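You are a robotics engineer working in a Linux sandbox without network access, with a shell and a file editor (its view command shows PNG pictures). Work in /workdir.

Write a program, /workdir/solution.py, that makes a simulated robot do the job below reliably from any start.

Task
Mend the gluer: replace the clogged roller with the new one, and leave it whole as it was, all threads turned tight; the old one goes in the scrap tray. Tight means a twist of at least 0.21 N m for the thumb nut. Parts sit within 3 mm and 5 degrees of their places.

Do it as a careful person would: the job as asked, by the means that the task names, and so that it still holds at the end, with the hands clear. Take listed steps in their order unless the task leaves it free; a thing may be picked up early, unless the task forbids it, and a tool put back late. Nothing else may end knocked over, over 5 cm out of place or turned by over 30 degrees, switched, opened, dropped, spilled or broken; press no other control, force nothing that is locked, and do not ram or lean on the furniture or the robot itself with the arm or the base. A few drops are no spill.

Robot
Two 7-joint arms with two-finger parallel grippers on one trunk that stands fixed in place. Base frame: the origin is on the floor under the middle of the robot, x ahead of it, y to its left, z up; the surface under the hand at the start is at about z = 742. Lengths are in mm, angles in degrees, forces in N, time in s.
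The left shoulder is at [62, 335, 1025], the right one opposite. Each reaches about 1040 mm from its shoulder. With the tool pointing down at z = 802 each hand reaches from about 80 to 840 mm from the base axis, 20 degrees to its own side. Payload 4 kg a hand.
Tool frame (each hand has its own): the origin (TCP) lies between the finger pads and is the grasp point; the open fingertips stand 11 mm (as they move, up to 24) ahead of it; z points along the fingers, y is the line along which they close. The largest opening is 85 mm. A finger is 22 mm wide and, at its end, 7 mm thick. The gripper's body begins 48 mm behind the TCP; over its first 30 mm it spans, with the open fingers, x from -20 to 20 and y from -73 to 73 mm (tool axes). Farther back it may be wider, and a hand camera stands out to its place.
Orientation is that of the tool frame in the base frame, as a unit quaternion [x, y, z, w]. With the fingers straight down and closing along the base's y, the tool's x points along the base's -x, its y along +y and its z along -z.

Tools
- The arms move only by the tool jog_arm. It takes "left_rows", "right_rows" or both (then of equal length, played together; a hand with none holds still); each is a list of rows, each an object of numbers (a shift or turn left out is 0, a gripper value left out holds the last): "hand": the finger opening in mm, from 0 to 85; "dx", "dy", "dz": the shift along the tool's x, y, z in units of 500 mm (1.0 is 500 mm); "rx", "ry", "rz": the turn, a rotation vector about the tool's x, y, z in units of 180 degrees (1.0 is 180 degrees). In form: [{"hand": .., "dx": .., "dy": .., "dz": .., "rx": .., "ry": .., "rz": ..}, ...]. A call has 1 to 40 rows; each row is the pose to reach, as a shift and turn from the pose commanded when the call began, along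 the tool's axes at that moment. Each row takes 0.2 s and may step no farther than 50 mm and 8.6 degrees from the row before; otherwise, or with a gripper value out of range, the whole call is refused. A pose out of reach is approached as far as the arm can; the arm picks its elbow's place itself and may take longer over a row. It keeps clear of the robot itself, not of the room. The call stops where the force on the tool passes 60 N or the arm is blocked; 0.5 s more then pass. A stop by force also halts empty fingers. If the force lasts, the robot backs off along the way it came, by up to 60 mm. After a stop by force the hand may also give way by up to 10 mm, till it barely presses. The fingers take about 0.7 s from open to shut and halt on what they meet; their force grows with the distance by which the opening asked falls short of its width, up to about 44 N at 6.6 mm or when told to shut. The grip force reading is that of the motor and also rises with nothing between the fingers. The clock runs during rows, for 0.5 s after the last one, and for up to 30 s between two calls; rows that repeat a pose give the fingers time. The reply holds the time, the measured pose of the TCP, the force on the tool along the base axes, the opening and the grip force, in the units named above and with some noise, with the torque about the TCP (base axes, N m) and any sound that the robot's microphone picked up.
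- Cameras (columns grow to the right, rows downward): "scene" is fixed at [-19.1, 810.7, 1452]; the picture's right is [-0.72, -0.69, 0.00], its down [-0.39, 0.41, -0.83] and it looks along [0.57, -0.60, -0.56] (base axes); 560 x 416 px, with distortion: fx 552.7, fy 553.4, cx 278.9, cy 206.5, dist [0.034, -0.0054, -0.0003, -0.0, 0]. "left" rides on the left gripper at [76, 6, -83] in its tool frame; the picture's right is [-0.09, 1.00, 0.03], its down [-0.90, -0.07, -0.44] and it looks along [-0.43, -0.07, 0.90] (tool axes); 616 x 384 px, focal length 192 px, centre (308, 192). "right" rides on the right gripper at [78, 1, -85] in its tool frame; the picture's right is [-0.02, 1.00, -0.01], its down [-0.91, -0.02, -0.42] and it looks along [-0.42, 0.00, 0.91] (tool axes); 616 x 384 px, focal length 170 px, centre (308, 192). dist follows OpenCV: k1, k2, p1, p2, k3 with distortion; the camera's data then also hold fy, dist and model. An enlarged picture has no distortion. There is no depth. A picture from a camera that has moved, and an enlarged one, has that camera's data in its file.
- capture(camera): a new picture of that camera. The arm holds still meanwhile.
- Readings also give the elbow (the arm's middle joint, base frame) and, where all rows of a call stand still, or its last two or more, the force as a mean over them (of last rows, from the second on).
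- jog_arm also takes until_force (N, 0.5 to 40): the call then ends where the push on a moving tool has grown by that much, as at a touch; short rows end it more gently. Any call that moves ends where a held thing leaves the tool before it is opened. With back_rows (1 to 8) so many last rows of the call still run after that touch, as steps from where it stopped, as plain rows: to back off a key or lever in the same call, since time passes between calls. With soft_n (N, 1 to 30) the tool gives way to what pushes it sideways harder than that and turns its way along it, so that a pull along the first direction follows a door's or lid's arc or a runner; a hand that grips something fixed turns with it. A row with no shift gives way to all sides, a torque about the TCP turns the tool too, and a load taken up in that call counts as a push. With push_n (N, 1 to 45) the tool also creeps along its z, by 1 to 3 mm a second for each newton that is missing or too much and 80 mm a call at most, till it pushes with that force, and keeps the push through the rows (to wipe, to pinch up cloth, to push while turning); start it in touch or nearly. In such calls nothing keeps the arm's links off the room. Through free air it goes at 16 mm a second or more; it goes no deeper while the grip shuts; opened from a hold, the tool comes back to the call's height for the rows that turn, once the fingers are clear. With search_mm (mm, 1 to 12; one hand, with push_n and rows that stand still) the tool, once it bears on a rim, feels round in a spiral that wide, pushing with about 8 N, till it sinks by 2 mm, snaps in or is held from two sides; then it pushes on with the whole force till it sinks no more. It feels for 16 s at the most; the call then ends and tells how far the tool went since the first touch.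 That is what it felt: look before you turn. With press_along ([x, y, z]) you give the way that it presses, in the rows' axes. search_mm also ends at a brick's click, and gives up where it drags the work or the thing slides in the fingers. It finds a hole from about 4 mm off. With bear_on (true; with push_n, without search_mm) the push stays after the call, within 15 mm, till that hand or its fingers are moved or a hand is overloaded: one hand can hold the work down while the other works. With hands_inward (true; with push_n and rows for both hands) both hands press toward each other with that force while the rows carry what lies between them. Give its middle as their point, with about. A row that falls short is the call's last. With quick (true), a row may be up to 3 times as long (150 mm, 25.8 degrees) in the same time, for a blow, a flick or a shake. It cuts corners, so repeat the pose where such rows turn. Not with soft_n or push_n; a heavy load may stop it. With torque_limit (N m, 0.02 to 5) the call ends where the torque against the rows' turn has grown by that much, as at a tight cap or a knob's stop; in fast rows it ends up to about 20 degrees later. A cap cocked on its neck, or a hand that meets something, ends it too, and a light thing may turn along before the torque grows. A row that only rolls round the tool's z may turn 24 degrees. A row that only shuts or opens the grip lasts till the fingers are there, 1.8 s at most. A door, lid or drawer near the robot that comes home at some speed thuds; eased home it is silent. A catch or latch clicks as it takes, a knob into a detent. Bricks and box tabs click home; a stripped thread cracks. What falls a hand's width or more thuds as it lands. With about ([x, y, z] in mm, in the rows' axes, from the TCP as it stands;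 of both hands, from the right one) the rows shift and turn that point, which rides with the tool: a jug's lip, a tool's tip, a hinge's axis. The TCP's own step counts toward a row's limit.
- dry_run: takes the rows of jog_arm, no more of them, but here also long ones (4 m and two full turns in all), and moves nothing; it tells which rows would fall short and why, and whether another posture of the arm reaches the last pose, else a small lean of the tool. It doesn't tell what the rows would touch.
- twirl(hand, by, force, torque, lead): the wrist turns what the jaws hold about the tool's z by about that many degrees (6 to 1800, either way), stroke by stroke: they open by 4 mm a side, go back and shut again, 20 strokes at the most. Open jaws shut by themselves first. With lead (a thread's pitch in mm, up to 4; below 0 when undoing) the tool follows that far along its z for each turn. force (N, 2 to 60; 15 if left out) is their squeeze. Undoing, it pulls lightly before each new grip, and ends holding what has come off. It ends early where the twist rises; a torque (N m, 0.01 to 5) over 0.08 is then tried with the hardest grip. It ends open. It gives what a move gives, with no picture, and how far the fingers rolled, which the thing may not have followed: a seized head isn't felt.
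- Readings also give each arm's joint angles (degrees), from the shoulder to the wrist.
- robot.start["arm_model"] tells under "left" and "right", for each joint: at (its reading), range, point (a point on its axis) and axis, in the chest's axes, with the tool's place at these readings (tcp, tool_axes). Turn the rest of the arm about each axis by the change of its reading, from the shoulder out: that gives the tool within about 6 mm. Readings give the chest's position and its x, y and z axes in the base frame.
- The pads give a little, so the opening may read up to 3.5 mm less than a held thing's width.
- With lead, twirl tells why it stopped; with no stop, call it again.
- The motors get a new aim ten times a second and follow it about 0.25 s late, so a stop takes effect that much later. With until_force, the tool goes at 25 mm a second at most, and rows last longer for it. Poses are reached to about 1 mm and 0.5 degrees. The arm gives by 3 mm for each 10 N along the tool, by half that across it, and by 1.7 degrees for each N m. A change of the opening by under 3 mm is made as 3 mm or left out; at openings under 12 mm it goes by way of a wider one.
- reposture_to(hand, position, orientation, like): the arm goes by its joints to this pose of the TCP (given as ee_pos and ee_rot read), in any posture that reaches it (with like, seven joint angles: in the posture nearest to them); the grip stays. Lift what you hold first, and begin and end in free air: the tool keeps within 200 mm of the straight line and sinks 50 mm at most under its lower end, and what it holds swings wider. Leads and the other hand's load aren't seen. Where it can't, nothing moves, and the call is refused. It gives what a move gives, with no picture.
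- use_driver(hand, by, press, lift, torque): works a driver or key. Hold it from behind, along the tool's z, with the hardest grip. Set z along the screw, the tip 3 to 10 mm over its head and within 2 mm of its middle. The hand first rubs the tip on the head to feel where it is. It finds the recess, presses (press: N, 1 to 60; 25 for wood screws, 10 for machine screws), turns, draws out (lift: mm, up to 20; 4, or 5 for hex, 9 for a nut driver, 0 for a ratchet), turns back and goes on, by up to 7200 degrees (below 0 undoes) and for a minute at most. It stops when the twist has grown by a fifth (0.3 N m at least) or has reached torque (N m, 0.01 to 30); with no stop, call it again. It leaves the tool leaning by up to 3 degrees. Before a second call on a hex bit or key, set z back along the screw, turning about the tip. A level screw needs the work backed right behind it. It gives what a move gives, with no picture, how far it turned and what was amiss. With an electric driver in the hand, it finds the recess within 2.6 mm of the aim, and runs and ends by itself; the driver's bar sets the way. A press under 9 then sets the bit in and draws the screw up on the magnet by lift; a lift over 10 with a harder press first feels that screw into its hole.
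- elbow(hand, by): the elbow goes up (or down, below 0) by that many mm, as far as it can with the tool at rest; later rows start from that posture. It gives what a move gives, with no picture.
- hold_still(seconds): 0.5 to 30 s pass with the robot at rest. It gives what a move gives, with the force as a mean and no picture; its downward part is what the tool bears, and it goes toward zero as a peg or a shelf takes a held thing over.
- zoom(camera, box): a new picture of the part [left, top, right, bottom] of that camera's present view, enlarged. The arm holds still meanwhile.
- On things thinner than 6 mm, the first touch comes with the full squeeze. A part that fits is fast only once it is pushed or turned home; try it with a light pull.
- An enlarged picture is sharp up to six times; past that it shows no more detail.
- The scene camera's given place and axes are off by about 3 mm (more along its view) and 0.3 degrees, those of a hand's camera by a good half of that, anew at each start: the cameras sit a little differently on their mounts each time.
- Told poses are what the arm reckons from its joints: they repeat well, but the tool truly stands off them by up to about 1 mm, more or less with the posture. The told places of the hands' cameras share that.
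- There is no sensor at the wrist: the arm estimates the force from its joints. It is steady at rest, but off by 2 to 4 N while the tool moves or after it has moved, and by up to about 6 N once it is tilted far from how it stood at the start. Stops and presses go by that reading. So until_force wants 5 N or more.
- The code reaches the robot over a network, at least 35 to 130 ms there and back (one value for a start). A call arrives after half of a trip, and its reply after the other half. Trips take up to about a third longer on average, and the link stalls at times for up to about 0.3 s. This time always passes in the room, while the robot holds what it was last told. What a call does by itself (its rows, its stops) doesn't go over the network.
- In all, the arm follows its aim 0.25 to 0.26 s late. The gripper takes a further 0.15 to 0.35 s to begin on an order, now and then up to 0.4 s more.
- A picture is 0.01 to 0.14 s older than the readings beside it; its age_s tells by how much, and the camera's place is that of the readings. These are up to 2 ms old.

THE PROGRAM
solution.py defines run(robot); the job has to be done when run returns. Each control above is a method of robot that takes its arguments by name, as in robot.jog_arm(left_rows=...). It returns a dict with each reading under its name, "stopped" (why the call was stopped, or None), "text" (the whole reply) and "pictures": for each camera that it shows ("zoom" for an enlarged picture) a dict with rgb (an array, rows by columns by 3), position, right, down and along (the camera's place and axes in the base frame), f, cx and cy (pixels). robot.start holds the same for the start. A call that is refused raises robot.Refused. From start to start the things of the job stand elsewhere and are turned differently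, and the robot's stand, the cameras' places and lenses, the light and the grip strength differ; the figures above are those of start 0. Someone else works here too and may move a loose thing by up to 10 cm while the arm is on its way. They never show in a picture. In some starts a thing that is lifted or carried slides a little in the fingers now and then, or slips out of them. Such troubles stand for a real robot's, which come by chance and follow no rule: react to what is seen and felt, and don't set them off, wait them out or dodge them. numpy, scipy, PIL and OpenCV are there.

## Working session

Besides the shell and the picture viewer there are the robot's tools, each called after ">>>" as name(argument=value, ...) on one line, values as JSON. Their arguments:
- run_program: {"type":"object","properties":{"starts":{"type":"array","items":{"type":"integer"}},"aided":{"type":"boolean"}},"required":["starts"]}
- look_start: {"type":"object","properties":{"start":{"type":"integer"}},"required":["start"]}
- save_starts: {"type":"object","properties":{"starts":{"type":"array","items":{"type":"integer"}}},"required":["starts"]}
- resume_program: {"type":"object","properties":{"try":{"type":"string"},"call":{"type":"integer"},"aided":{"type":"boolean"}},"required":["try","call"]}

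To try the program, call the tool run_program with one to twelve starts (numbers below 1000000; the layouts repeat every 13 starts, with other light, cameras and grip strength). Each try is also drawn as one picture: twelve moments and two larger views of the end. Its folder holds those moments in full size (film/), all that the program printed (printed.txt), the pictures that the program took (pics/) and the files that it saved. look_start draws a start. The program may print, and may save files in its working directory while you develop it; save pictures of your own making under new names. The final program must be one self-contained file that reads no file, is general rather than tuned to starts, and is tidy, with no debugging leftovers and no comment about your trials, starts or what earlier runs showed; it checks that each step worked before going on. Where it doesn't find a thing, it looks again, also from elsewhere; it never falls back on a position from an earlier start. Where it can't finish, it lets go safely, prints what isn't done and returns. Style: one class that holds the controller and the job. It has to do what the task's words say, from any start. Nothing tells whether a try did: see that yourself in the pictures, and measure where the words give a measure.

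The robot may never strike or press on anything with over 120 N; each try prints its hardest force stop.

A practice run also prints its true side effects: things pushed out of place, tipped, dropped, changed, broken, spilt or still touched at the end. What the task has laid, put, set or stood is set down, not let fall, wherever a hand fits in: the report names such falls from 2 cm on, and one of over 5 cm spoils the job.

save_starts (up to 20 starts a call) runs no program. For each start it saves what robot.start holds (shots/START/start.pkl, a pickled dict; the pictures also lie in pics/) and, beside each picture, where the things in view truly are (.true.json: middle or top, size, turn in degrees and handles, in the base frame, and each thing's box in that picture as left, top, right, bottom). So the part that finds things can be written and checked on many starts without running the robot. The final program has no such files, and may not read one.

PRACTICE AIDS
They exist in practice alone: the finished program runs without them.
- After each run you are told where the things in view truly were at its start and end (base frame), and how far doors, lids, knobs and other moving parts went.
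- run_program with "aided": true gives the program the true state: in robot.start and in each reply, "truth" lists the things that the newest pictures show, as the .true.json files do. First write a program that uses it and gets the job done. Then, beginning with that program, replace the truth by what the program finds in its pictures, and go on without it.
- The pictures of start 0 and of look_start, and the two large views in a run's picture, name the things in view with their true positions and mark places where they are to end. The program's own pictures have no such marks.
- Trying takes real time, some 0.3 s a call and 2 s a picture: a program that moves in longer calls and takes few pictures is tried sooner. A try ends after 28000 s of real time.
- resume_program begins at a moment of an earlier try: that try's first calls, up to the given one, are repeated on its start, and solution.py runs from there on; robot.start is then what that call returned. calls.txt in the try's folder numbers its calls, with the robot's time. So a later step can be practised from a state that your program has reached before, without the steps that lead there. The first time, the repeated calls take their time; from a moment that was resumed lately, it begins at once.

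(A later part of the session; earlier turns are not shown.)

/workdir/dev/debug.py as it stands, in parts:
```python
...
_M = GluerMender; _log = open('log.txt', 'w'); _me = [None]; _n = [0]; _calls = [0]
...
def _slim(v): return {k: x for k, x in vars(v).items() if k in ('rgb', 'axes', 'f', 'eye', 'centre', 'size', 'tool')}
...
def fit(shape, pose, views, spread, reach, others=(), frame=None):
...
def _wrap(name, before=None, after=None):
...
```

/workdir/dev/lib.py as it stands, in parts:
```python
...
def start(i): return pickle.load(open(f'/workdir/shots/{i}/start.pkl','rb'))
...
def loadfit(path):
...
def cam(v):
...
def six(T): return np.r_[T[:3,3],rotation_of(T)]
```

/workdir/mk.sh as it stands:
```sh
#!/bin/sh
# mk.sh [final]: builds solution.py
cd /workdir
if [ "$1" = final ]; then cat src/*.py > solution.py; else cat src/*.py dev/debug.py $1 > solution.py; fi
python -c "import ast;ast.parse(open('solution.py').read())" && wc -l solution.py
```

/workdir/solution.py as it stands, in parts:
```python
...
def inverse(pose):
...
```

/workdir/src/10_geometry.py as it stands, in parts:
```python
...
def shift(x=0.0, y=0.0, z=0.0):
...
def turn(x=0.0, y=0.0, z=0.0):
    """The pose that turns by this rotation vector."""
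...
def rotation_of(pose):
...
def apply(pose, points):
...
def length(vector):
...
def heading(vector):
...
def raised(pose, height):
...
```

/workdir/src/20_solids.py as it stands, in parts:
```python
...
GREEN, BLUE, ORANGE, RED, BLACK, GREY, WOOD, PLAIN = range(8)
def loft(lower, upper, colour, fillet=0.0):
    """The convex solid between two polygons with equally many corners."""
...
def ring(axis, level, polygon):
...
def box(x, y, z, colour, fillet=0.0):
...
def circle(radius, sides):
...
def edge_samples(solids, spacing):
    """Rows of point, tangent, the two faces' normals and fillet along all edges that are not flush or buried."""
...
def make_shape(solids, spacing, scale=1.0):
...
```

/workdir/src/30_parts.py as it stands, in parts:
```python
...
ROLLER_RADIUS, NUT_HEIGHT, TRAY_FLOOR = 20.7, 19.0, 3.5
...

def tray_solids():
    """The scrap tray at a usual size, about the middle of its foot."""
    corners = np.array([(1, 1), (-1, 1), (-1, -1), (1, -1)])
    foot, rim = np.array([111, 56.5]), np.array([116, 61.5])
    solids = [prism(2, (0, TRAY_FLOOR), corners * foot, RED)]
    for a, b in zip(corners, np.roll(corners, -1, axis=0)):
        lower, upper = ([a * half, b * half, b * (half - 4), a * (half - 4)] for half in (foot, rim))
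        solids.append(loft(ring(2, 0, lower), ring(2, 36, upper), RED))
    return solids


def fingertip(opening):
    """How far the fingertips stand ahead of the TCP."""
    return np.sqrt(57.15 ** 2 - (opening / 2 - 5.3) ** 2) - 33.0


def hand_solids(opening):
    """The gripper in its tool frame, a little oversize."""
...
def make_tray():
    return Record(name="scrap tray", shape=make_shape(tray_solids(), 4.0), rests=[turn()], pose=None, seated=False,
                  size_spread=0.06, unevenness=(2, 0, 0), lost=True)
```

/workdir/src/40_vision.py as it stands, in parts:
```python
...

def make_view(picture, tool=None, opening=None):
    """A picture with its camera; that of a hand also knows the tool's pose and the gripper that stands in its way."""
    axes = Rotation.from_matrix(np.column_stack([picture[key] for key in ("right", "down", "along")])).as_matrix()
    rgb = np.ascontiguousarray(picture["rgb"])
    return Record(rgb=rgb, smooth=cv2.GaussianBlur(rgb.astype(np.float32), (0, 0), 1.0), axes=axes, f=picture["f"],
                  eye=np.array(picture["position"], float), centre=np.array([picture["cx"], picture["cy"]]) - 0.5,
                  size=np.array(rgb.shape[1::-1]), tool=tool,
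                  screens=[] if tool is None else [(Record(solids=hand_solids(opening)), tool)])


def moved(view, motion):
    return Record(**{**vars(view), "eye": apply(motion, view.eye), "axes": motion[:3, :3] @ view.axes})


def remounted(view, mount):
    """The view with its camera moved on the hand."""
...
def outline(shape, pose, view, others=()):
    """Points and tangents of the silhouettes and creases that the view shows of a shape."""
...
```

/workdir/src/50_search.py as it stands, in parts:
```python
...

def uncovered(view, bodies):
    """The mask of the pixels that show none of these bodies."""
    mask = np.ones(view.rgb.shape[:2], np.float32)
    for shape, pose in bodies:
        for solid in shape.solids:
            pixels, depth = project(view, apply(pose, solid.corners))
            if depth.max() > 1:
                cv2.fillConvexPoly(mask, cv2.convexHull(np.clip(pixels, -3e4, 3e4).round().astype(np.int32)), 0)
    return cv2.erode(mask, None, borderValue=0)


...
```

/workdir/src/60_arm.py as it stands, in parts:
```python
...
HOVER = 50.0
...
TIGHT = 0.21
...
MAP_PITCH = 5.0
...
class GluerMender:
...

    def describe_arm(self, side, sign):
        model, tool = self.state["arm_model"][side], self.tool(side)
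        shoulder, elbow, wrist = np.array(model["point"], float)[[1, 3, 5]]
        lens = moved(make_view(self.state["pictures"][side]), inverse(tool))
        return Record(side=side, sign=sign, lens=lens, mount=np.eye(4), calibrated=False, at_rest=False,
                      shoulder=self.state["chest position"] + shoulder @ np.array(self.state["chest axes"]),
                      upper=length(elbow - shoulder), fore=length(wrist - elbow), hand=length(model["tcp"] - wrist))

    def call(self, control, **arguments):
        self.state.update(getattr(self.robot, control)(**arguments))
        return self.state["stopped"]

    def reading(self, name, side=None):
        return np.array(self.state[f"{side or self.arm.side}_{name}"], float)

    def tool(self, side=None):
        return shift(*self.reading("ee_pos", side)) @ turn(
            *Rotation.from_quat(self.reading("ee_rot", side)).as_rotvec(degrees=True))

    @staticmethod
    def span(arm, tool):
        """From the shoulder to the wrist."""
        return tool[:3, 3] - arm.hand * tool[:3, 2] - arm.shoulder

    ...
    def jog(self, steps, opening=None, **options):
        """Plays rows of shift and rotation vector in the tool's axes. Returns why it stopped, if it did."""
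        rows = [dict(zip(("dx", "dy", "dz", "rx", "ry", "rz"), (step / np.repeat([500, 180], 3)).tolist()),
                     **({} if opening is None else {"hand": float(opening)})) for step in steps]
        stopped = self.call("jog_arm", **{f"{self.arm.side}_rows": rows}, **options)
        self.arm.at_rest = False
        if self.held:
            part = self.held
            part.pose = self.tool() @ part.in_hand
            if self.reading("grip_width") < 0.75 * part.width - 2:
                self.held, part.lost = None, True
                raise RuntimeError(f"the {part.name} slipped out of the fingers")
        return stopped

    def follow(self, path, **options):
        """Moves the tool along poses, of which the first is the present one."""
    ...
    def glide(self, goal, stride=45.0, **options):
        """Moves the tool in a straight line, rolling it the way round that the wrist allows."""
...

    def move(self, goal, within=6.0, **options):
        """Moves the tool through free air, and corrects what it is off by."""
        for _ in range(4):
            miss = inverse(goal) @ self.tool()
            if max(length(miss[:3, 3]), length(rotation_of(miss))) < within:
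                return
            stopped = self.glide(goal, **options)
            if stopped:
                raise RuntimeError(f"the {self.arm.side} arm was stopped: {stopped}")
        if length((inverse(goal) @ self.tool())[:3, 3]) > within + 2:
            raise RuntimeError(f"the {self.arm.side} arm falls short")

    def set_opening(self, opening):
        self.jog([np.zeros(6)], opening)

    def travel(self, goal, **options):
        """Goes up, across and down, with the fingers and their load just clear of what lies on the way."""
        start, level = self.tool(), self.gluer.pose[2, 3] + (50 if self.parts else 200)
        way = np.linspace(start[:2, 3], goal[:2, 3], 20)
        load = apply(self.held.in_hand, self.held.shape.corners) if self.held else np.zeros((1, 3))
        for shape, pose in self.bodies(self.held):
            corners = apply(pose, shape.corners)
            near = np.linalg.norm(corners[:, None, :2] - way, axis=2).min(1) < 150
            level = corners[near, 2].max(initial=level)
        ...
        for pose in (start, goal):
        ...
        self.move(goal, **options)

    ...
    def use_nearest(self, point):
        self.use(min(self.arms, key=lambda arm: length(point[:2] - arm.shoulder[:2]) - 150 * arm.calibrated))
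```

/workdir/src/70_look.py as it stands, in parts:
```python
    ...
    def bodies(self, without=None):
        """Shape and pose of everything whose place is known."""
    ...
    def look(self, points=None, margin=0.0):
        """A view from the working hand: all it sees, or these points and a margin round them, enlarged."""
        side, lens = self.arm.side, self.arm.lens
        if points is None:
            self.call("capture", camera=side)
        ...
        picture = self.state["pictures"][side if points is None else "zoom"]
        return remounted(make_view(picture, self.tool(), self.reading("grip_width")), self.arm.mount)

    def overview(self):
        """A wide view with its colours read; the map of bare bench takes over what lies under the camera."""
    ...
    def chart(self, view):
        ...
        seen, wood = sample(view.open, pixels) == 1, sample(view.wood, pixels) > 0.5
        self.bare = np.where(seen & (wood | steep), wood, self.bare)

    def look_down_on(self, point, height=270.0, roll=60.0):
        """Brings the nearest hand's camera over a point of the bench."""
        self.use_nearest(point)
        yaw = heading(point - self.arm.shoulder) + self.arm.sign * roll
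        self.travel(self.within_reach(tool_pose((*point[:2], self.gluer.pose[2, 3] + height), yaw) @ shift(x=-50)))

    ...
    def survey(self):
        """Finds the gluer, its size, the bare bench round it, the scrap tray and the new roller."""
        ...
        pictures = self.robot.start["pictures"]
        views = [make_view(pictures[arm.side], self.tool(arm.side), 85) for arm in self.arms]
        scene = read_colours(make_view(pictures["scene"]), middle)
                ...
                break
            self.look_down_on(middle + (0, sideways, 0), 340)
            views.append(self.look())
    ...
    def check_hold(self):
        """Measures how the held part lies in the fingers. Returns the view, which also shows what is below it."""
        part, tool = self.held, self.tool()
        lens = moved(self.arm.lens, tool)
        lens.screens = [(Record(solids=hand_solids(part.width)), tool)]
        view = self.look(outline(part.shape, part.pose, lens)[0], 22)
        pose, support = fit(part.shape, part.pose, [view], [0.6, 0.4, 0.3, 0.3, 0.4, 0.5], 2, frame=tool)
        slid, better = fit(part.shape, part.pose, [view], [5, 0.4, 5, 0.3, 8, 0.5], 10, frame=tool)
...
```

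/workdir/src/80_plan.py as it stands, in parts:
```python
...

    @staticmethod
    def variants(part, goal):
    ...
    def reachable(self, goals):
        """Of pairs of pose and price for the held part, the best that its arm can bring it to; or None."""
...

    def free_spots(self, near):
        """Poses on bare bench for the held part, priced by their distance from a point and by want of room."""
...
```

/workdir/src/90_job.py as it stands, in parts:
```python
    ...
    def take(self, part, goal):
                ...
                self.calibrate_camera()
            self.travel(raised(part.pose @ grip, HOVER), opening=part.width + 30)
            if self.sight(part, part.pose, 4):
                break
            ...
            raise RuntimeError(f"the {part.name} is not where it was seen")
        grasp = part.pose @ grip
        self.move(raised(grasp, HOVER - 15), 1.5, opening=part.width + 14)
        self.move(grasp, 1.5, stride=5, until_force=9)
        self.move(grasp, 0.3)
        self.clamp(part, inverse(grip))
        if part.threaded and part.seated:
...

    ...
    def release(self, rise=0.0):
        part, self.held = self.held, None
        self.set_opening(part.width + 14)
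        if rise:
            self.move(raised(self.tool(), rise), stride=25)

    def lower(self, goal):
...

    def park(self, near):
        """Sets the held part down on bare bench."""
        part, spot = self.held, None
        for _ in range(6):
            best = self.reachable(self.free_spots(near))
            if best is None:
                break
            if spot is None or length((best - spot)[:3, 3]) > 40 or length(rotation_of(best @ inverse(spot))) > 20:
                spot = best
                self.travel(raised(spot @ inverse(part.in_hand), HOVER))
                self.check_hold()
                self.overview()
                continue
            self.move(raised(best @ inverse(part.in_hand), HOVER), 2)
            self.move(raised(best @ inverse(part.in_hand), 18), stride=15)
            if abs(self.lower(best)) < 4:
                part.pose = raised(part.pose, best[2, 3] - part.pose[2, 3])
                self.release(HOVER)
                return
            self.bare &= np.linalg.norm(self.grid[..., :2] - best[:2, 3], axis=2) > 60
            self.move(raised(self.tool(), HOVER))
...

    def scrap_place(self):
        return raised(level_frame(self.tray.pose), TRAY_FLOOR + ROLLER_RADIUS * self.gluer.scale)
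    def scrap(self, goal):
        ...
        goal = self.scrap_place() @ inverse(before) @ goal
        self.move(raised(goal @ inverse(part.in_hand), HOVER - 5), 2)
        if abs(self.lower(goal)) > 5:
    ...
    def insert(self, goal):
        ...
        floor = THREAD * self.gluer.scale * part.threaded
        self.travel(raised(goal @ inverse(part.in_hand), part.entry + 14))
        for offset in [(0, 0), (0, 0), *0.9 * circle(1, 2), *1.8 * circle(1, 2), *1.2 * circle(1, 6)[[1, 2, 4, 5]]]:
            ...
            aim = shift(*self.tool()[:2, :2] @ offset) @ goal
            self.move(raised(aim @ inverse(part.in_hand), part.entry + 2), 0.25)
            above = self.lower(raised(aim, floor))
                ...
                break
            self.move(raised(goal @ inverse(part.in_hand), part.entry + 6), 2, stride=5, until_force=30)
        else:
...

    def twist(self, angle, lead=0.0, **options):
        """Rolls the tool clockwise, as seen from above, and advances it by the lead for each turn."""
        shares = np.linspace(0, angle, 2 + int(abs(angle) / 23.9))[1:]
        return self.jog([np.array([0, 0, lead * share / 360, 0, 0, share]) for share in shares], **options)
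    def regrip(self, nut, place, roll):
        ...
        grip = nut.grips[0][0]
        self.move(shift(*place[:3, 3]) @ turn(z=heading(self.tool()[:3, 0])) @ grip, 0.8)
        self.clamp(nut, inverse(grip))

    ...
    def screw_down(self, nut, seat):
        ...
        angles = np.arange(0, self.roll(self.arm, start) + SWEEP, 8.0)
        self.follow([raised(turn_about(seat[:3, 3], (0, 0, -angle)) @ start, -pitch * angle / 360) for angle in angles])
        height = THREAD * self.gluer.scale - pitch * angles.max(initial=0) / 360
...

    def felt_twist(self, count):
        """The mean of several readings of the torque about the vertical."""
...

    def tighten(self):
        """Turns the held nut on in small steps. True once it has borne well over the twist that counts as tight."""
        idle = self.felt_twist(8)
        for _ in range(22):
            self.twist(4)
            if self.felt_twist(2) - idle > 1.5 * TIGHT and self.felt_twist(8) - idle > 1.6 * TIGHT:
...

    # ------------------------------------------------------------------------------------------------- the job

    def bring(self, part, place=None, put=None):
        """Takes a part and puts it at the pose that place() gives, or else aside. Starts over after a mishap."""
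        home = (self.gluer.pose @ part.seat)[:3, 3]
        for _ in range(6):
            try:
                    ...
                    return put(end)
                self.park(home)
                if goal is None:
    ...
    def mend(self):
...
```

```bash
cd /workdir && R=$(ls -d runs/* | tail -1); sed -e 's/  */ /g' $R/log.txt | grep -v "^right\|^chest" | awk '{ if (NR>22) sub(/\] \[[^\[]*\]$/,"]"); print}' | cut -d']' -f2-
```

```text
 arrive [ 0.14 0.04 -0.1 ] [ 0.16 -0.28 0.27] [-0.15 0.45 0.07]
 hold [-0.05 -0.09 -0.3 ] [ 0.08 -0.14 0.13] [-0.16 0.44 0.07]
 hold [-0.05 -0.09 -0.2 ] [ 0.08 -0.14 0.13] [-0.16 0.44 0.07]
 hold [-0.05 -0.09 -0.2 ] [ 0.08 -0.14 0.13] [-0.16 0.44 0.07]
 hold3 [-0.05 -0.09 -0.2 ] [ 0.08 -0.14 0.13] [-0.14 0.43 0.05]
 hold3 [-0.05 -0.09 -0.2 ] [ 0.08 -0.14 0.13] [-0.15 0.45 0.06]
 hold3 [-0.05 -0.09 -0.2 ] [ 0.08 -0.14 0.13] [-0.16 0.44 0.07]
 clock: 27.3





left_grip_width: 85.3
left_grasp_force: 0.0


 ax0 cmd 0.25 [-0.05 -0.09 -0.2 ] [ 0.08 -0.14 0.13] [-0.15 0.42 0.06]
 ax0 cmd 0.50 [-0.05 -0.09 -0.2 ] [ 0.08 -0.14 0.13] [-0.14 0.44 0.06]
 ax0 cmd 0.75 [ 0.87 0.31 -0.3 ] [ 0.08 -0.14 0.13] [-0.11 0.38 0.01]
 ax0 cmd 1.00 [ 0.73 0.27 -0.2 ] [ 0.08 -0.14 0.13] [-0.11 0.38 0. ]
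 ax0 cmd 1.25 [ 0.73 0.27 -0.2 ] [ 0.08 -0.14 0.13] [-0.1 0.37 0.01]
 ax0 cmd 1.00 [ 0.73 0.27 -0.2 ] [ 0.08 -0.14 0.13]
 ax0 cmd 0.75 [ 0.73 0.27 -0.2 ] [ 0.08 -0.14 0.13]
 ax0 cmd 0.50 [ 0.82 0.22 -0.2 ] [ 0.08 -0.14 0.13]
 ax0 cmd 0.25 [-0.32 -0.16 -0.2 ] [ 0.08 -0.14 0.13]
 ax0 cmd 0.00 [-0.19 -0.12 -0.3 ] [ 0.08 -0.14 0.13]
 ax0 cmd -0.25 [-0.27 -0.07 -0.2 ] [ 0.08 -0.14 0.13]
 ax0 cmd -0.50 [-0.19 -0.12 -0.2 ] [ 0.08 -0.14 0.13]
 ax0 cmd -0.25 [-0.19 -0.12 -0.2 ] [ 0.08 -0.14 0.13]
 ax0 cmd -0.50 [-0.27 -0.07 -0.2 ] [ 0.08 -0.14 0.13]
 ax0 cmd -0.25 [-0.27 -0.07 -0.2 ] [ 0.08 -0.14 0.13]
 ax0 cmd -0.50 [-0.27 -0.07 -0.2 ] [ 0.08 -0.14 0.13]
 ax0 cmd 0.00 [-0.19 -0.12 -0.2 ] [ 0.08 -0.14 0.13]
 ax1 cmd 0.25 [-0.19 -0.12 -0.2 ] [ 0.08 -0.14 0.13]
 ax1 cmd 0.50 [-0.27 -0.07 -0.2 ] [ 0.08 -0.14 0.13]
 ax1 cmd 0.75 [-0.19 -0.12 -0.2 ] [ 0.08 -0.14 0.13]
 ax1 cmd 1.00 [-0.19 -0.12 -0.2 ] [ 0.08 -0.14 0.13]
 ax1 cmd 1.25 [-0.53 0.88 -0.1 ] [ 0.08 -0.14 0.13]
 ax1 cmd 1.00 [-0.53 0.88 -0.2 ] [ 0.08 -0.14 0.13]
 ax1 cmd 0.75 [-0.53 0.88 -0.1 ] [ 0.08 -0.14 0.13]
 ax1 cmd 0.50 [-0.25 -0.43 -0.4 ] [ 0.08 -0.14 0.02]
 ax1 cmd 0.25 [-0.34 -0.38 -0.3 ] [ 0.08 -0.14 0.13]
 ax1 cmd 0.00 [-0.2 -0.35 -0.3 ] [ 0.08 -0.14 0.13]
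 ax1 cmd -0.25 [-0.29 -0.3 -0.3 ] [ 0.08 -0.14 0.13]
 ax1 cmd -0.50 [-0.2 -0.35 -0.3 ] [ 0.08 -0.14 0.13]
 ax1 cmd -0.25 [-0.29 -0.3 -0.3 ] [ 0.08 -0.14 0.13]
 ax1 cmd -0.50 [-0.29 -0.3 -0.3 ] [ 0.08 -0.14 0.13]
 ax1 cmd -0.25 [-0.2 -0.35 -0.3 ] [ 0.08 -0.14 0.13]
 ax1 cmd -0.50 [-0.29 -0.3 -0.3 ] [ 0.08 -0.14 0.13]
 ax1 cmd 0.00 [-0.29 -0.3 -0.3 ] [ 0.08 -0.14 0.13]
 ax2 cmd 0.25 [-0.2 -0.35 -0.3 ] [ 0.08 -0.14 0.13]
 ax2 cmd 0.50 [-0.26 0.15 0.8 ] [ 0.08 -0.14 0.13]
 ax2 cmd 0.75 [-0.26 0.15 0.7 ] [ 0.08 -0.14 0.13]
 ax2 cmd 1.00 [-0.26 0.15 0.7 ] [ 0.08 -0.14 0.13]
 ax2 cmd 1.25 [-0.26 0.15 0.7 ] [ 0.08 -0.14 0.13]
 ax2 cmd 1.00 [-0.26 0.15 0.7 ] [ 0.08 -0.14 0.13]
 ax2 cmd 0.75 [-0.26 0.15 0.7 ] [ 0.08 -0.14 0.13]
 ax2 cmd 0.50 [-0.26 0.15 0.7 ] [ 0.08 -0.14 0.13]
 ax2 cmd 0.25 [-0.26 0.15 0.7 ] [ 0.08 -0.14 0.13]
 ax2 cmd 0.00 [-0.32 -0.16 -0.1 ] [ 0.08 -0.14 0.13]
 ax2 cmd -0.25 [-0.32 -0.16 -0.1 ] [ 0.08 -0.14 0.13]
 ax2 cmd -0.50 [-0.41 -0.11 0. ] [ 0.08 -0.14 0.13]
 ax2 cmd -0.25 [-0.41 -0.11 0. ] [ 0.08 -0.14 0.13]
 ax2 cmd -0.50 [-0.41 -0.11 0. ] [ 0.08 -0.14 0.13]
 ax2 cmd -0.25 [-0.41 -0.11 0. ] [ 0.08 -0.14 0.13]
 ax2 cmd -0.50 [-0.41 -0.11 0. ] [ 0.08 -0.14 0.13]
 ax2 cmd 0.00 [-0.41 -0.11 0. ] [ 0.08 -0.14 0.13]
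 ax5 cmd 0.20 [-0.41 -0.11 0. ] [ 0.08 -0.14 0.13]
 ax5 cmd 0.40 [-0.41 -0.11 0. ] [ 0.08 -0.14 0.13]
 ax5 cmd 0.60 [-0.32 -0.16 0. ] [ 0.08 -0.14 0.6 ]
 ax5 cmd 0.80 [-0.32 -0.16 -0.1 ] [ 0.08 -0.14 0.6 ]
 ax5 cmd 1.00 [-0.32 -0.16 0. ] [ 0.08 -0.14 1.1 ]
 ax5 cmd 0.80 [-0.41 -0.11 -0.1 ] [ 0.08 -0.14 1.1 ]
 ax5 cmd 0.60 [-0.41 -0.11 -0.1 ] [ 0.05 -0.25 0.6 ]
 ax5 cmd 0.40 [-0.41 -0.11 -0.1 ] [ 0.05 -0.25 0.6 ]
 ax5 cmd 0.20 [-0.41 -0.11 -0.1 ] [ 0.05 -0.25 0.02]
 ax5 cmd 0.00 [-0.32 -0.16 -0.1 ] [ 0.05 -0.25 0.13]
 ax5 cmd -0.20 [-0.32 -0.16 -0.1 ] [ 0.05 -0.25 0.13]
 ax5 cmd -0.40 [-0.41 -0.11 -0.1 ] [ 0.08 -0.14 -0.45]
 ax5 cmd -0.20 [-0.41 -0.11 -0.1 ] [ 0.08 -0.14 -0.45]
 ax5 cmd -0.40 [-0.41 -0.11 -0.1 ] [ 0.08 -0.14 -0.45]
 ax5 cmd -0.20 [-0.41 -0.11 -0.1 ] [ 0.08 -0.14 -0.45]
 ax5 cmd -0.40 [-0.41 -0.11 -0.1 ] [ 0.08 -0.14 -0.45]
 ax5 cmd 0.00 [-0.41 -0.11 -0.1 ] [ 0.05 -0.25 0.13]
 dz 30 [ 0.19 0.12 30.2 ] [-0.06 -0.22 0.13]
 hold [ 0.14 0.04 29.8 ] [ 0.05 -0.25 0.13]
 dz 10 [ 0.34 0.38 40.5 ] [ 0.05 -0.25 0.13]
 hold [ 0.25 0.43 40.4 ] [ 0.05 -0.25 0.13]
 dz 3 [ 0.27 0.07 42.9 ] [ 0.05 -0.25 0.13]
 hold [ 0.19 0.12 43. ] [ 0.05 -0.25 0.13]
 dz 3 [ 0.42 0.33 45.8 ] [-0.06 -0.22 0.13]
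 hold [ 0.51 0.28 45.6 ] [ 0.05 -0.25 0.13]
 dz -46 [ 0.26 -0.15 -0.7 ] [ 0.08 -0.14 0.13]
 hold [-0.04 0.14 -0.1 ] [ 0.05 -0.25 0.13]
 dz 30 [ 0.27 0.07 30.6 ] [-0.09 -0.33 0.13]
 hold [ 0.27 0.07 30.1 ] [ 0.05 -0.25 0.13]
 dz 10 [ 0.05 0.09 40.4 ] [-0.06 -0.22 0.13]
 hold [ 0.1 0.17 40.1 ] [ 0.05 -0.25 0.13]
 dz 3 [ 0.27 0.07 43.1 ] [ 0.05 -0.25 0.13]
 hold [ 0.27 0.07 43. ] [ 0.05 -0.25 0.13]
 dz 3 [ 0.27 0.07 46. ] [-0.06 -0.22 0.13]
 hold [ 0.45 -0.03 45.9 ] [ 0.05 -0.25 0.13]
 dz -46 [-0.45 0.03 0.2 ] [ 0.08 -0.14 0.13]
 hold [-0.36 -0.02 0.6 ] [ 0.05 -0.25 0.13]
```

```bash
cd /workdir && sed -i "2s|.*|exec(compile(''.join(open(_f).read() for _f in sorted(glob.glob('/workdir/src/*.py'))),'/workdir/solution.py','exec'))|" dev/lib.py
python - <<'E'
exec(open('dev/lib.py').read())
s=start(0); print(s['left_ee_pos'], s['left_ee_rot'], s['left_joint angles']); print(list(map(float,s['pictures']['left']['right'])),list(map(float,s['pictures']['left']['position'])))
ref=None
for f in sorted(glob.glob('runs/010_start0/f*.pkl')):
    d=loadfit(f)
    if d.name=='bridge' and d.who=='check_hold':
        M=inverse(d.view.tool)@cam(d.view); B=inverse(cam(d.view))@d.result[0]
        if ref is None: ref=M,B
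        print(f[-8:],six(M@inverse(ref[0])),six(inverse(ref[1])@B),d.w)
        if f[-7:-4]>'040': break
E
```

```text
[446.6, 440.6, 1085.1] [0.001, 1.0, 0.001, 0.0] [25.2, 16.4, 56.0, 86.5, -13.5, 84.3, -148.9]
[0.0915, 0.9954, -0.0275] [371.9, 445.5, 1167.8]
f010.pkl [ 0.  0.  0. -0. -0.  0.] [ 0.  0. -0.  0.  0. -0.] 16.8
f012.pkl [ 0.29 -0.38  0.1   0.07 -0.02  0.06] [-0.06  0.08 -0.17 -0.36 -0.05  0.18] 16.8
f014.pkl [ 0.29  0.25  0.17 -0.13 -0.03  0.09] [ 0.04 -0.08 -0.22 -0.1  -0.16  0.02] 16.8
f016.pkl [ 0.04  0.18  0.57 -0.03  0.05  0.  ] [ 0.04 -0.08 -0.04 -0.04  0.06  0.04] 16.8
f018.pkl [-0.09 -0.17  0.09 -0.04 -0.02  0.05] [-0.01  0.05 -0.32 -0.15 -0.02  0.06] 16.8
f020.pkl [ 0.49 -0.32 -0.38 -0.06  0.01  0.02] [ 0.01 -0.08 -0.59  0.06 -0.24  0.04] 16.8
f022.pkl [ 0.42  0.28  0.3  -0.09  0.05  0.05] [ 0.01  0.11 -0.1   0.05  0.03 -0.09] 16.8
f024.pkl [ 0.18 -0.3  -0.05  0.03  0.04  0.02] [ 0.02  0.03 -0.27 -0.15  0.01  0.05] 16.8
f026.pkl [ 0.15  0.12 -0.09 -0.06 -0.    0.04] [ 0.04  0.05 -0.33  0.02 -0.08 -0.06] 16.8
f028.pkl [ 0.27 -0.14 -0.    0.01  0.11  0.04] [ 0.03  0.03 -0.2  -0.18  0.02  0.05] 16.8
f030.pkl [0.36 0.2  0.22 0.01 0.11 0.09] [ 0.04 -0.   -0.16 -0.05 -0.01 -0.03] 16.8
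f033.pkl [-0.05  0.32  0.11 -0.06  0.02  0.  ] [-0.75 -0.14  0.07 -0.17  0.66 -0.06] 16.8
f035.pkl [ 0.18 -0.12  0.05 -0.13 -0.04  0.02] [-0.75 -0.25 -0.01 -0.09  0.79  0.06] 16.8
f037.pkl [ 0.32 -0.07  0.63 -0.04  0.   -0.04] [-0.81 -0.16  0.53 -0.38  1.1   0.09] 16.8
f039.pkl [ 0.09  0.22  0.07 -0.12 -0.05 -0.05] [-0.78 -0.11  0.19 -0.18  1.03 -0.04] 16.8
f041.pkl [ 0.09 -0.03 -0.08 -0.1  -0.04  0.05] [-0.84 -0.15  0.14 -0.29  0.96  0.09] 16.8
```

```bash
cd /workdir && cat > dev/ed.py <<'E'
def sub(name, *pairs):
    import glob
    f, = glob.glob(f'/workdir/src/{name}*.py') if name[0].isdigit() else [name]
    s = open(f).read()
    for a, b in zip(pairs[::2], pairs[1::2]):
        if isinstance(a, tuple):
            i = s.index(a[0]); j = s.index(a[1], i + 1) if a[1] else len(s)
            s = s[:i] + b + s[j:]
        else:
            assert s.count(a) == 1, (f, s.count(a), a)
            s = s.replace(a, b)
    open(f, 'w').write(s)
E
python - <<'E'
exec(open('dev/ed.py').read())
sub('30',('def tray_solids','def fingertip'),'''def tray_shape():
    """The scrap tray at a usual size, about the middle of its foot. Only its outer edges are sharp enough to fit."""
    def rim(level, inset):
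        arcs = apply(turn(z=15), ring(2, level, circle(12 - inset, 12)))
        return arcs + np.sign(arcs) * [104.4, 49.9, 0]

    lower, upper = (np.stack([rim(level, inset), rim(level, inset + 4)], axis=1) for level, inset in ((0, 5), (36, 0)))
    walls = [loft([*lower[i - 1], *lower[i, ::-1]], [*upper[i - 1], *upper[i, ::-1]], RED) for i in range(12)]
    shape = make_shape([loft(rim(0, 5), rim(TRAY_FLOOR, 5), RED), *walls], 4.0)
    shape.edges = edge_samples([loft(rim(0, 5), rim(36, 0), RED)], 4.0)
    return shape


''','make_shape(tray_solids(), 4.0)','tray_shape()')
sub('40',('def make_view','def moved'),'''def camera_of(picture):
    axes = Rotation.from_matrix(np.column_stack([picture[key] for key in ("right", "down", "along")]))
    return shift(*picture["position"]) @ turn(*axes.as_rotvec(degrees=True))


def make_view(picture, tool=None, opening=None):
    """A picture with its camera; that of a hand also knows the tool's pose and the gripper that stands in its way."""
    camera, rgb = camera_of(picture), np.ascontiguousarray(picture["rgb"])
    return Record(rgb=rgb, smooth=cv2.GaussianBlur(rgb.astype(np.float32), (0, 0), 1.0), eye=camera[:3, 3],
                  axes=camera[:3, :3], f=picture["f"], centre=np.array([picture["cx"], picture["cy"]]) - 0.5,
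                  size=np.array(rgb.shape[1::-1]), tool=tool,
                  screens=[] if tool is None else [(Record(solids=hand_solids(opening)), tool)])


''')
sub('60',('    def describe_arm','    @staticmethod'),'''    def describe_arm(self, side, sign):
        model, picture, tool = self.state["arm_model"][side], self.state["pictures"][side], self.told_pose(side)
        shoulder, elbow, wrist = np.array(model["point"], float)[[1, 3, 5]]
        return Record(side=side, sign=sign, tool=tool, camera=inverse(tool) @ camera_of(picture), mount=np.eye(4),
                      lens=moved(make_view(picture), inverse(tool)), calibrated=False, at_rest=False,
                      shoulder=self.state["chest position"] + shoulder @ np.array(self.state["chest axes"]),
                      upper=length(elbow - shoulder), fore=length(wrist - elbow), hand=length(model["tcp"] - wrist))

    def call(self, control, **arguments):
        self.state.update(getattr(self.robot, control)(**arguments))
        return self.state["stopped"]

    def reading(self, name):
        return np.array(self.state[f"{self.arm.side}_{name}"], float)

    def told_pose(self, side):
        rotation = Rotation.from_quat(self.state[f"{side}_ee_rot"])
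        return shift(*self.state[f"{side}_ee_pos"]) @ turn(*rotation.as_rotvec(degrees=True))

    def tool(self):
        return self.arm.tool

''','''        self.arm.at_rest = False
''','''        self.arm.tool, self.arm.at_rest = self.told_pose(self.arm.side), False
''',('    def move(','    def set_opening'),'''    def is_at(self, goal, within):
        miss = inverse(goal) @ self.tool()
        return max(length(miss[:3, 3]), length(rotation_of(miss))) < within

    def move(self, goal, **options):
        """Moves the tool through free air, to within a few mm."""
        for _ in range(3):
            if self.is_at(goal, 4):
                return
            stopped = self.glide(goal, **options)
            if stopped:
                raise RuntimeError(f"the {self.arm.side} arm was {stopped}")
        if not self.is_at(goal, 8):
            raise RuntimeError(f"the {self.arm.side} arm falls short")

    def settle(self, goal, within=0.35):
        """Brings the tool right onto a nearby pose. The arm passes over tiny steps, so each try takes a run-up."""
        for _ in range(3):
            self.follow([self.tool(), raised(goal, 2.5) @ turn(z=1.5), goal, goal, goal])
            if self.is_at(goal, within):
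                return

''','''        start, level = self.tool(), self.gluer.pose[2, 3] + (50 if self.parts else 200)''','''        start, level = self.tool(), self.gluer.pose[2, 3] + (160 if self.gluer.lost else 50)''')
sub('70','''        return remounted(make_view''','''        self.arm.tool = camera_of(picture) @ inverse(self.arm.camera)
        if self.held:
            self.held.pose = self.tool() @ self.held.in_hand
        return remounted(make_view''',
'''        side, lens = self.arm.side, self.arm.lens
''','''        side, lens = self.arm.side, self.arm.lens
''',
'''    def look_down_on(self, point, height=270.0, roll=60.0):
        """Brings the nearest hand's camera over a point of the bench."""
        self.use_nearest(point)
''','''    def look_down_on(self, point, roll=60.0):
        """Brings a hand's camera high over a point of the bench."""
        if length(point[:2] - self.arm.shoulder[:2]) > 800:
            self.use_nearest(point)
''','self.gluer.pose[2, 3] + height), yaw) @ shift(x=-50)))','self.gluer.pose[2, 3] + 310), yaw) @ shift(x=-50)),\n                    opening=85)',
'self.tool(arm.side), 85','arm.tool, 85','(0, sideways, 0), 340)','(0, sideways, 0))',
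'''        part, tool = self.held, self.tool()
        lens = moved(self.arm.lens, tool)
        lens.screens = [(Record(solids=hand_solids(part.width)), tool)]
        view = self.look(outline(part.shape, part.pose, lens)[0], 22)
''','''        part, lens = self.held, moved(self.arm.lens, self.tool())
        lens.screens = [(Record(solids=hand_solids(part.width)), self.tool())]
        view = self.look(outline(part.shape, part.pose, lens)[0], 22)
        tool = self.tool()
''')
sub('60',' - 150 * arm.calibrated','')
sub('80',('    def free_spots',None),'''    def clearance(self, lying):
        """Over the map: how far the held part, lying so, and the fingers would be from all that isn't bare bench."""
        part, free = self.held, self.bare.astype(np.uint8)
        for shape, pose in self.bodies(part):
            fill_hull(free, (apply(pose, shape.corners) - self.grid[0, 0])[:, 1::-1] / MAP_PITCH, 0)
        room = ndimage.distance_transform_edt(np.pad(free, 1))[1:-1, 1:-1] * MAP_PITCH
        fingers = apply(inverse(part.in_hand), box((-12, 12), np.array([-1, 1]) * (part.width / 2 + 18), (0, 1), PLAIN).corners)
        footprint = np.zeros((61, 61), np.uint8)
        fill_hull(footprint, (np.vstack([part.shape.corners, fingers]) @ lying[:3, :3].T)[:, 1::-1] / MAP_PITCH + 30, 1)
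        return cv2.erode(room, footprint)

    def free_spots(self, near):
        """Poses on the near half of the bench for the held part, priced by want of room and distance from a point."""
        part, grip = self.held, inverse(self.held.in_hand)
        lying = min((rest @ twin for rest, twin in product(part.rests, part.twins)), key=lambda pose: (pose @ grip)[2, 2])
        reach = np.linalg.norm(self.grid[..., :2] - self.arm.shoulder[:2], axis=2)
        remoteness = 0.1 * np.linalg.norm(self.grid[..., :2] - near[:2], axis=2) + np.maximum(0, abs(reach - 480) - 190)
        remoteness[apply(inverse(self.gluer.pose), self.grid)[..., 1] > 30] = np.inf
        spots = []
        for yaw in heading(self.gluer.pose[:3, 0]) - heading((lying @ grip)[:3, 0]) + np.arange(0, 360, 45):
            clearance = self.clearance(turn(z=yaw) @ lying)
            price = np.where(clearance > 12, remoteness + np.maximum(0, 32 - clearance), np.inf)
            best = np.argwhere((price == ndimage.minimum_filter(price, 5)) & (price < np.inf))
            spots += [(shift(*self.grid[i, j]) @ turn(z=yaw) @ lying, price[i, j]) for i, j in best]
        return spots

    def is_free(self, spot):
        cell = ((spot[:3, 3] - self.grid[0, 0])[:2] / MAP_PITCH).round().astype(int)
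        return self.clearance(spot)[tuple(cell)] > 0

''')
sub('50','''def uncovered(''','''def fill_hull(image, pixels, value):
    cv2.fillConvexPoly(image, cv2.convexHull(np.clip(pixels, -3e4, 3e4).round().astype(np.int32)), value)


def uncovered(''','''                cv2.fillConvexPoly(mask, cv2.convexHull(np.clip(pixels, -3e4, 3e4).round().astype(np.int32)), 0)''','''                fill_hull(mask, pixels, 0)''')
sub('70','''        self.bare = np.where(seen & (wood | steep), wood, self.bare)''','''        self.bare = (self.bare | seen & wood) & ~ndimage.binary_opening(seen & steep & ~wood, np.ones((3, 3)))''')
sub('90','''        self.move(raised(grasp, HOVER - 15), 1.5, opening=part.width + 14)
        self.move(grasp, 1.5, stride=5, until_force=9)
        self.move(grasp, 0.3)
''','''        self.set_opening(part.width + 14)
        self.settle(raised(grasp, HOVER - 10), 0.5)
        self.move(grasp, stride=5, until_force=9)
''','''            self.travel(raised(part.pose @ grip, HOVER), opening=part.width + 30)
''','''            self.travel(raised(part.pose @ grip, HOVER), opening=part.width + 30)
''',
'''        grasp = part.pose @ grip
''','''        grasp = part.pose @ grip
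        self.move(raised(grasp, HOVER))
''',
('    def park','    def scrap_place'),'''    def park(self, near):
        """Sets the held part down on bare bench, not far from a point."""
        part = self.held
        for _ in range(6):
            spot = self.reachable(self.free_spots(near))
            if spot is None:
                break
            self.travel(raised(spot @ inverse(part.in_hand), HOVER + 15))
            self.check_hold()
            self.overview()
            if self.is_free(spot):
                self.move(raised(spot @ inverse(part.in_hand), 25), stride=15)
                if abs(self.lower(spot)) < 4:
                    part.pose = raised(part.pose, spot[2, 3] - part.pose[2, 3])
                    self.release(HOVER)
                    return
                self.bare &= np.linalg.norm(self.grid[..., :2] - spot[:2, 3], axis=2) > 60
        raise RuntimeError(f"there is no room for the {part.name}")

''','HOVER - 5), 2)','HOVER - 5))',
'self.move(raised(aim @ inverse(part.in_hand), part.entry + 2), 0.25)','self.move(raised(aim @ inverse(part.in_hand), part.entry + 10))\n            self.settle(raised(aim @ inverse(part.in_hand), part.entry + 2))',
'part.entry + 6), 2, stride','part.entry + 10), stride','part.entry + 14))','part.entry + 10))',
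'''        self.move(shift(*place[:3, 3]) @ turn(z=heading(self.tool()[:3, 0])) @ grip, 0.8)
''','''        centred = shift(*place[:3, 3]) @ turn(z=heading(self.tool()[:3, 0])) @ grip
        if not self.is_at(centred, 1.3):
            self.settle(centred, 0.8)
''','-pitch * angle / 360) for','-1.5 - pitch * angle / 360) for',
'self.follow([raised(turn_about','self.follow([start] + [raised(turn_about',
('    def felt_twist','    # ------------------------------------------------------------------------------------------------- the job'),'''    def tighten(self):
        """Turns the held nut on slowly. True once it has borne well over the twist that counts as tight."""
        return bool(self.twist(90, stride=3, torque_limit=1.6 * TIGHT))

''','def twist(self, angle, lead=0.0, **options)','def twist(self, angle, lead=0.0, stride=23.9, **options)','abs(angle) / 23.9','abs(angle) / stride',
'''        home = (self.gluer.pose @ part.seat)[:3, 3]
''','''        aside = apply(self.gluer.pose, (120, -130, 0))
''','self.park(home)','self.park(aside if goal is None else goal[:3, 3])')
E
cat >> dev/debug.py <<'E'
def _dump(self, name):
    d = {k: v for k, v in vars(self).items() if k not in ('robot', 'state', 'overviews')}
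    d['overviews'] = [_slim(v) for v in self.overviews]
    _pickle.dump(d, open(name, 'wb'))
    return ''
_wrap('survey', after=lambda s, r: _dump(s, 'survey.pkl'))
E
cat > dev/x2.py <<'E'
_M.mend=lambda self: self.survey()
_M.run=lambda self: self.mend()
E
./mk.sh dev/x2.py
```

```text
1342 solution.py
```

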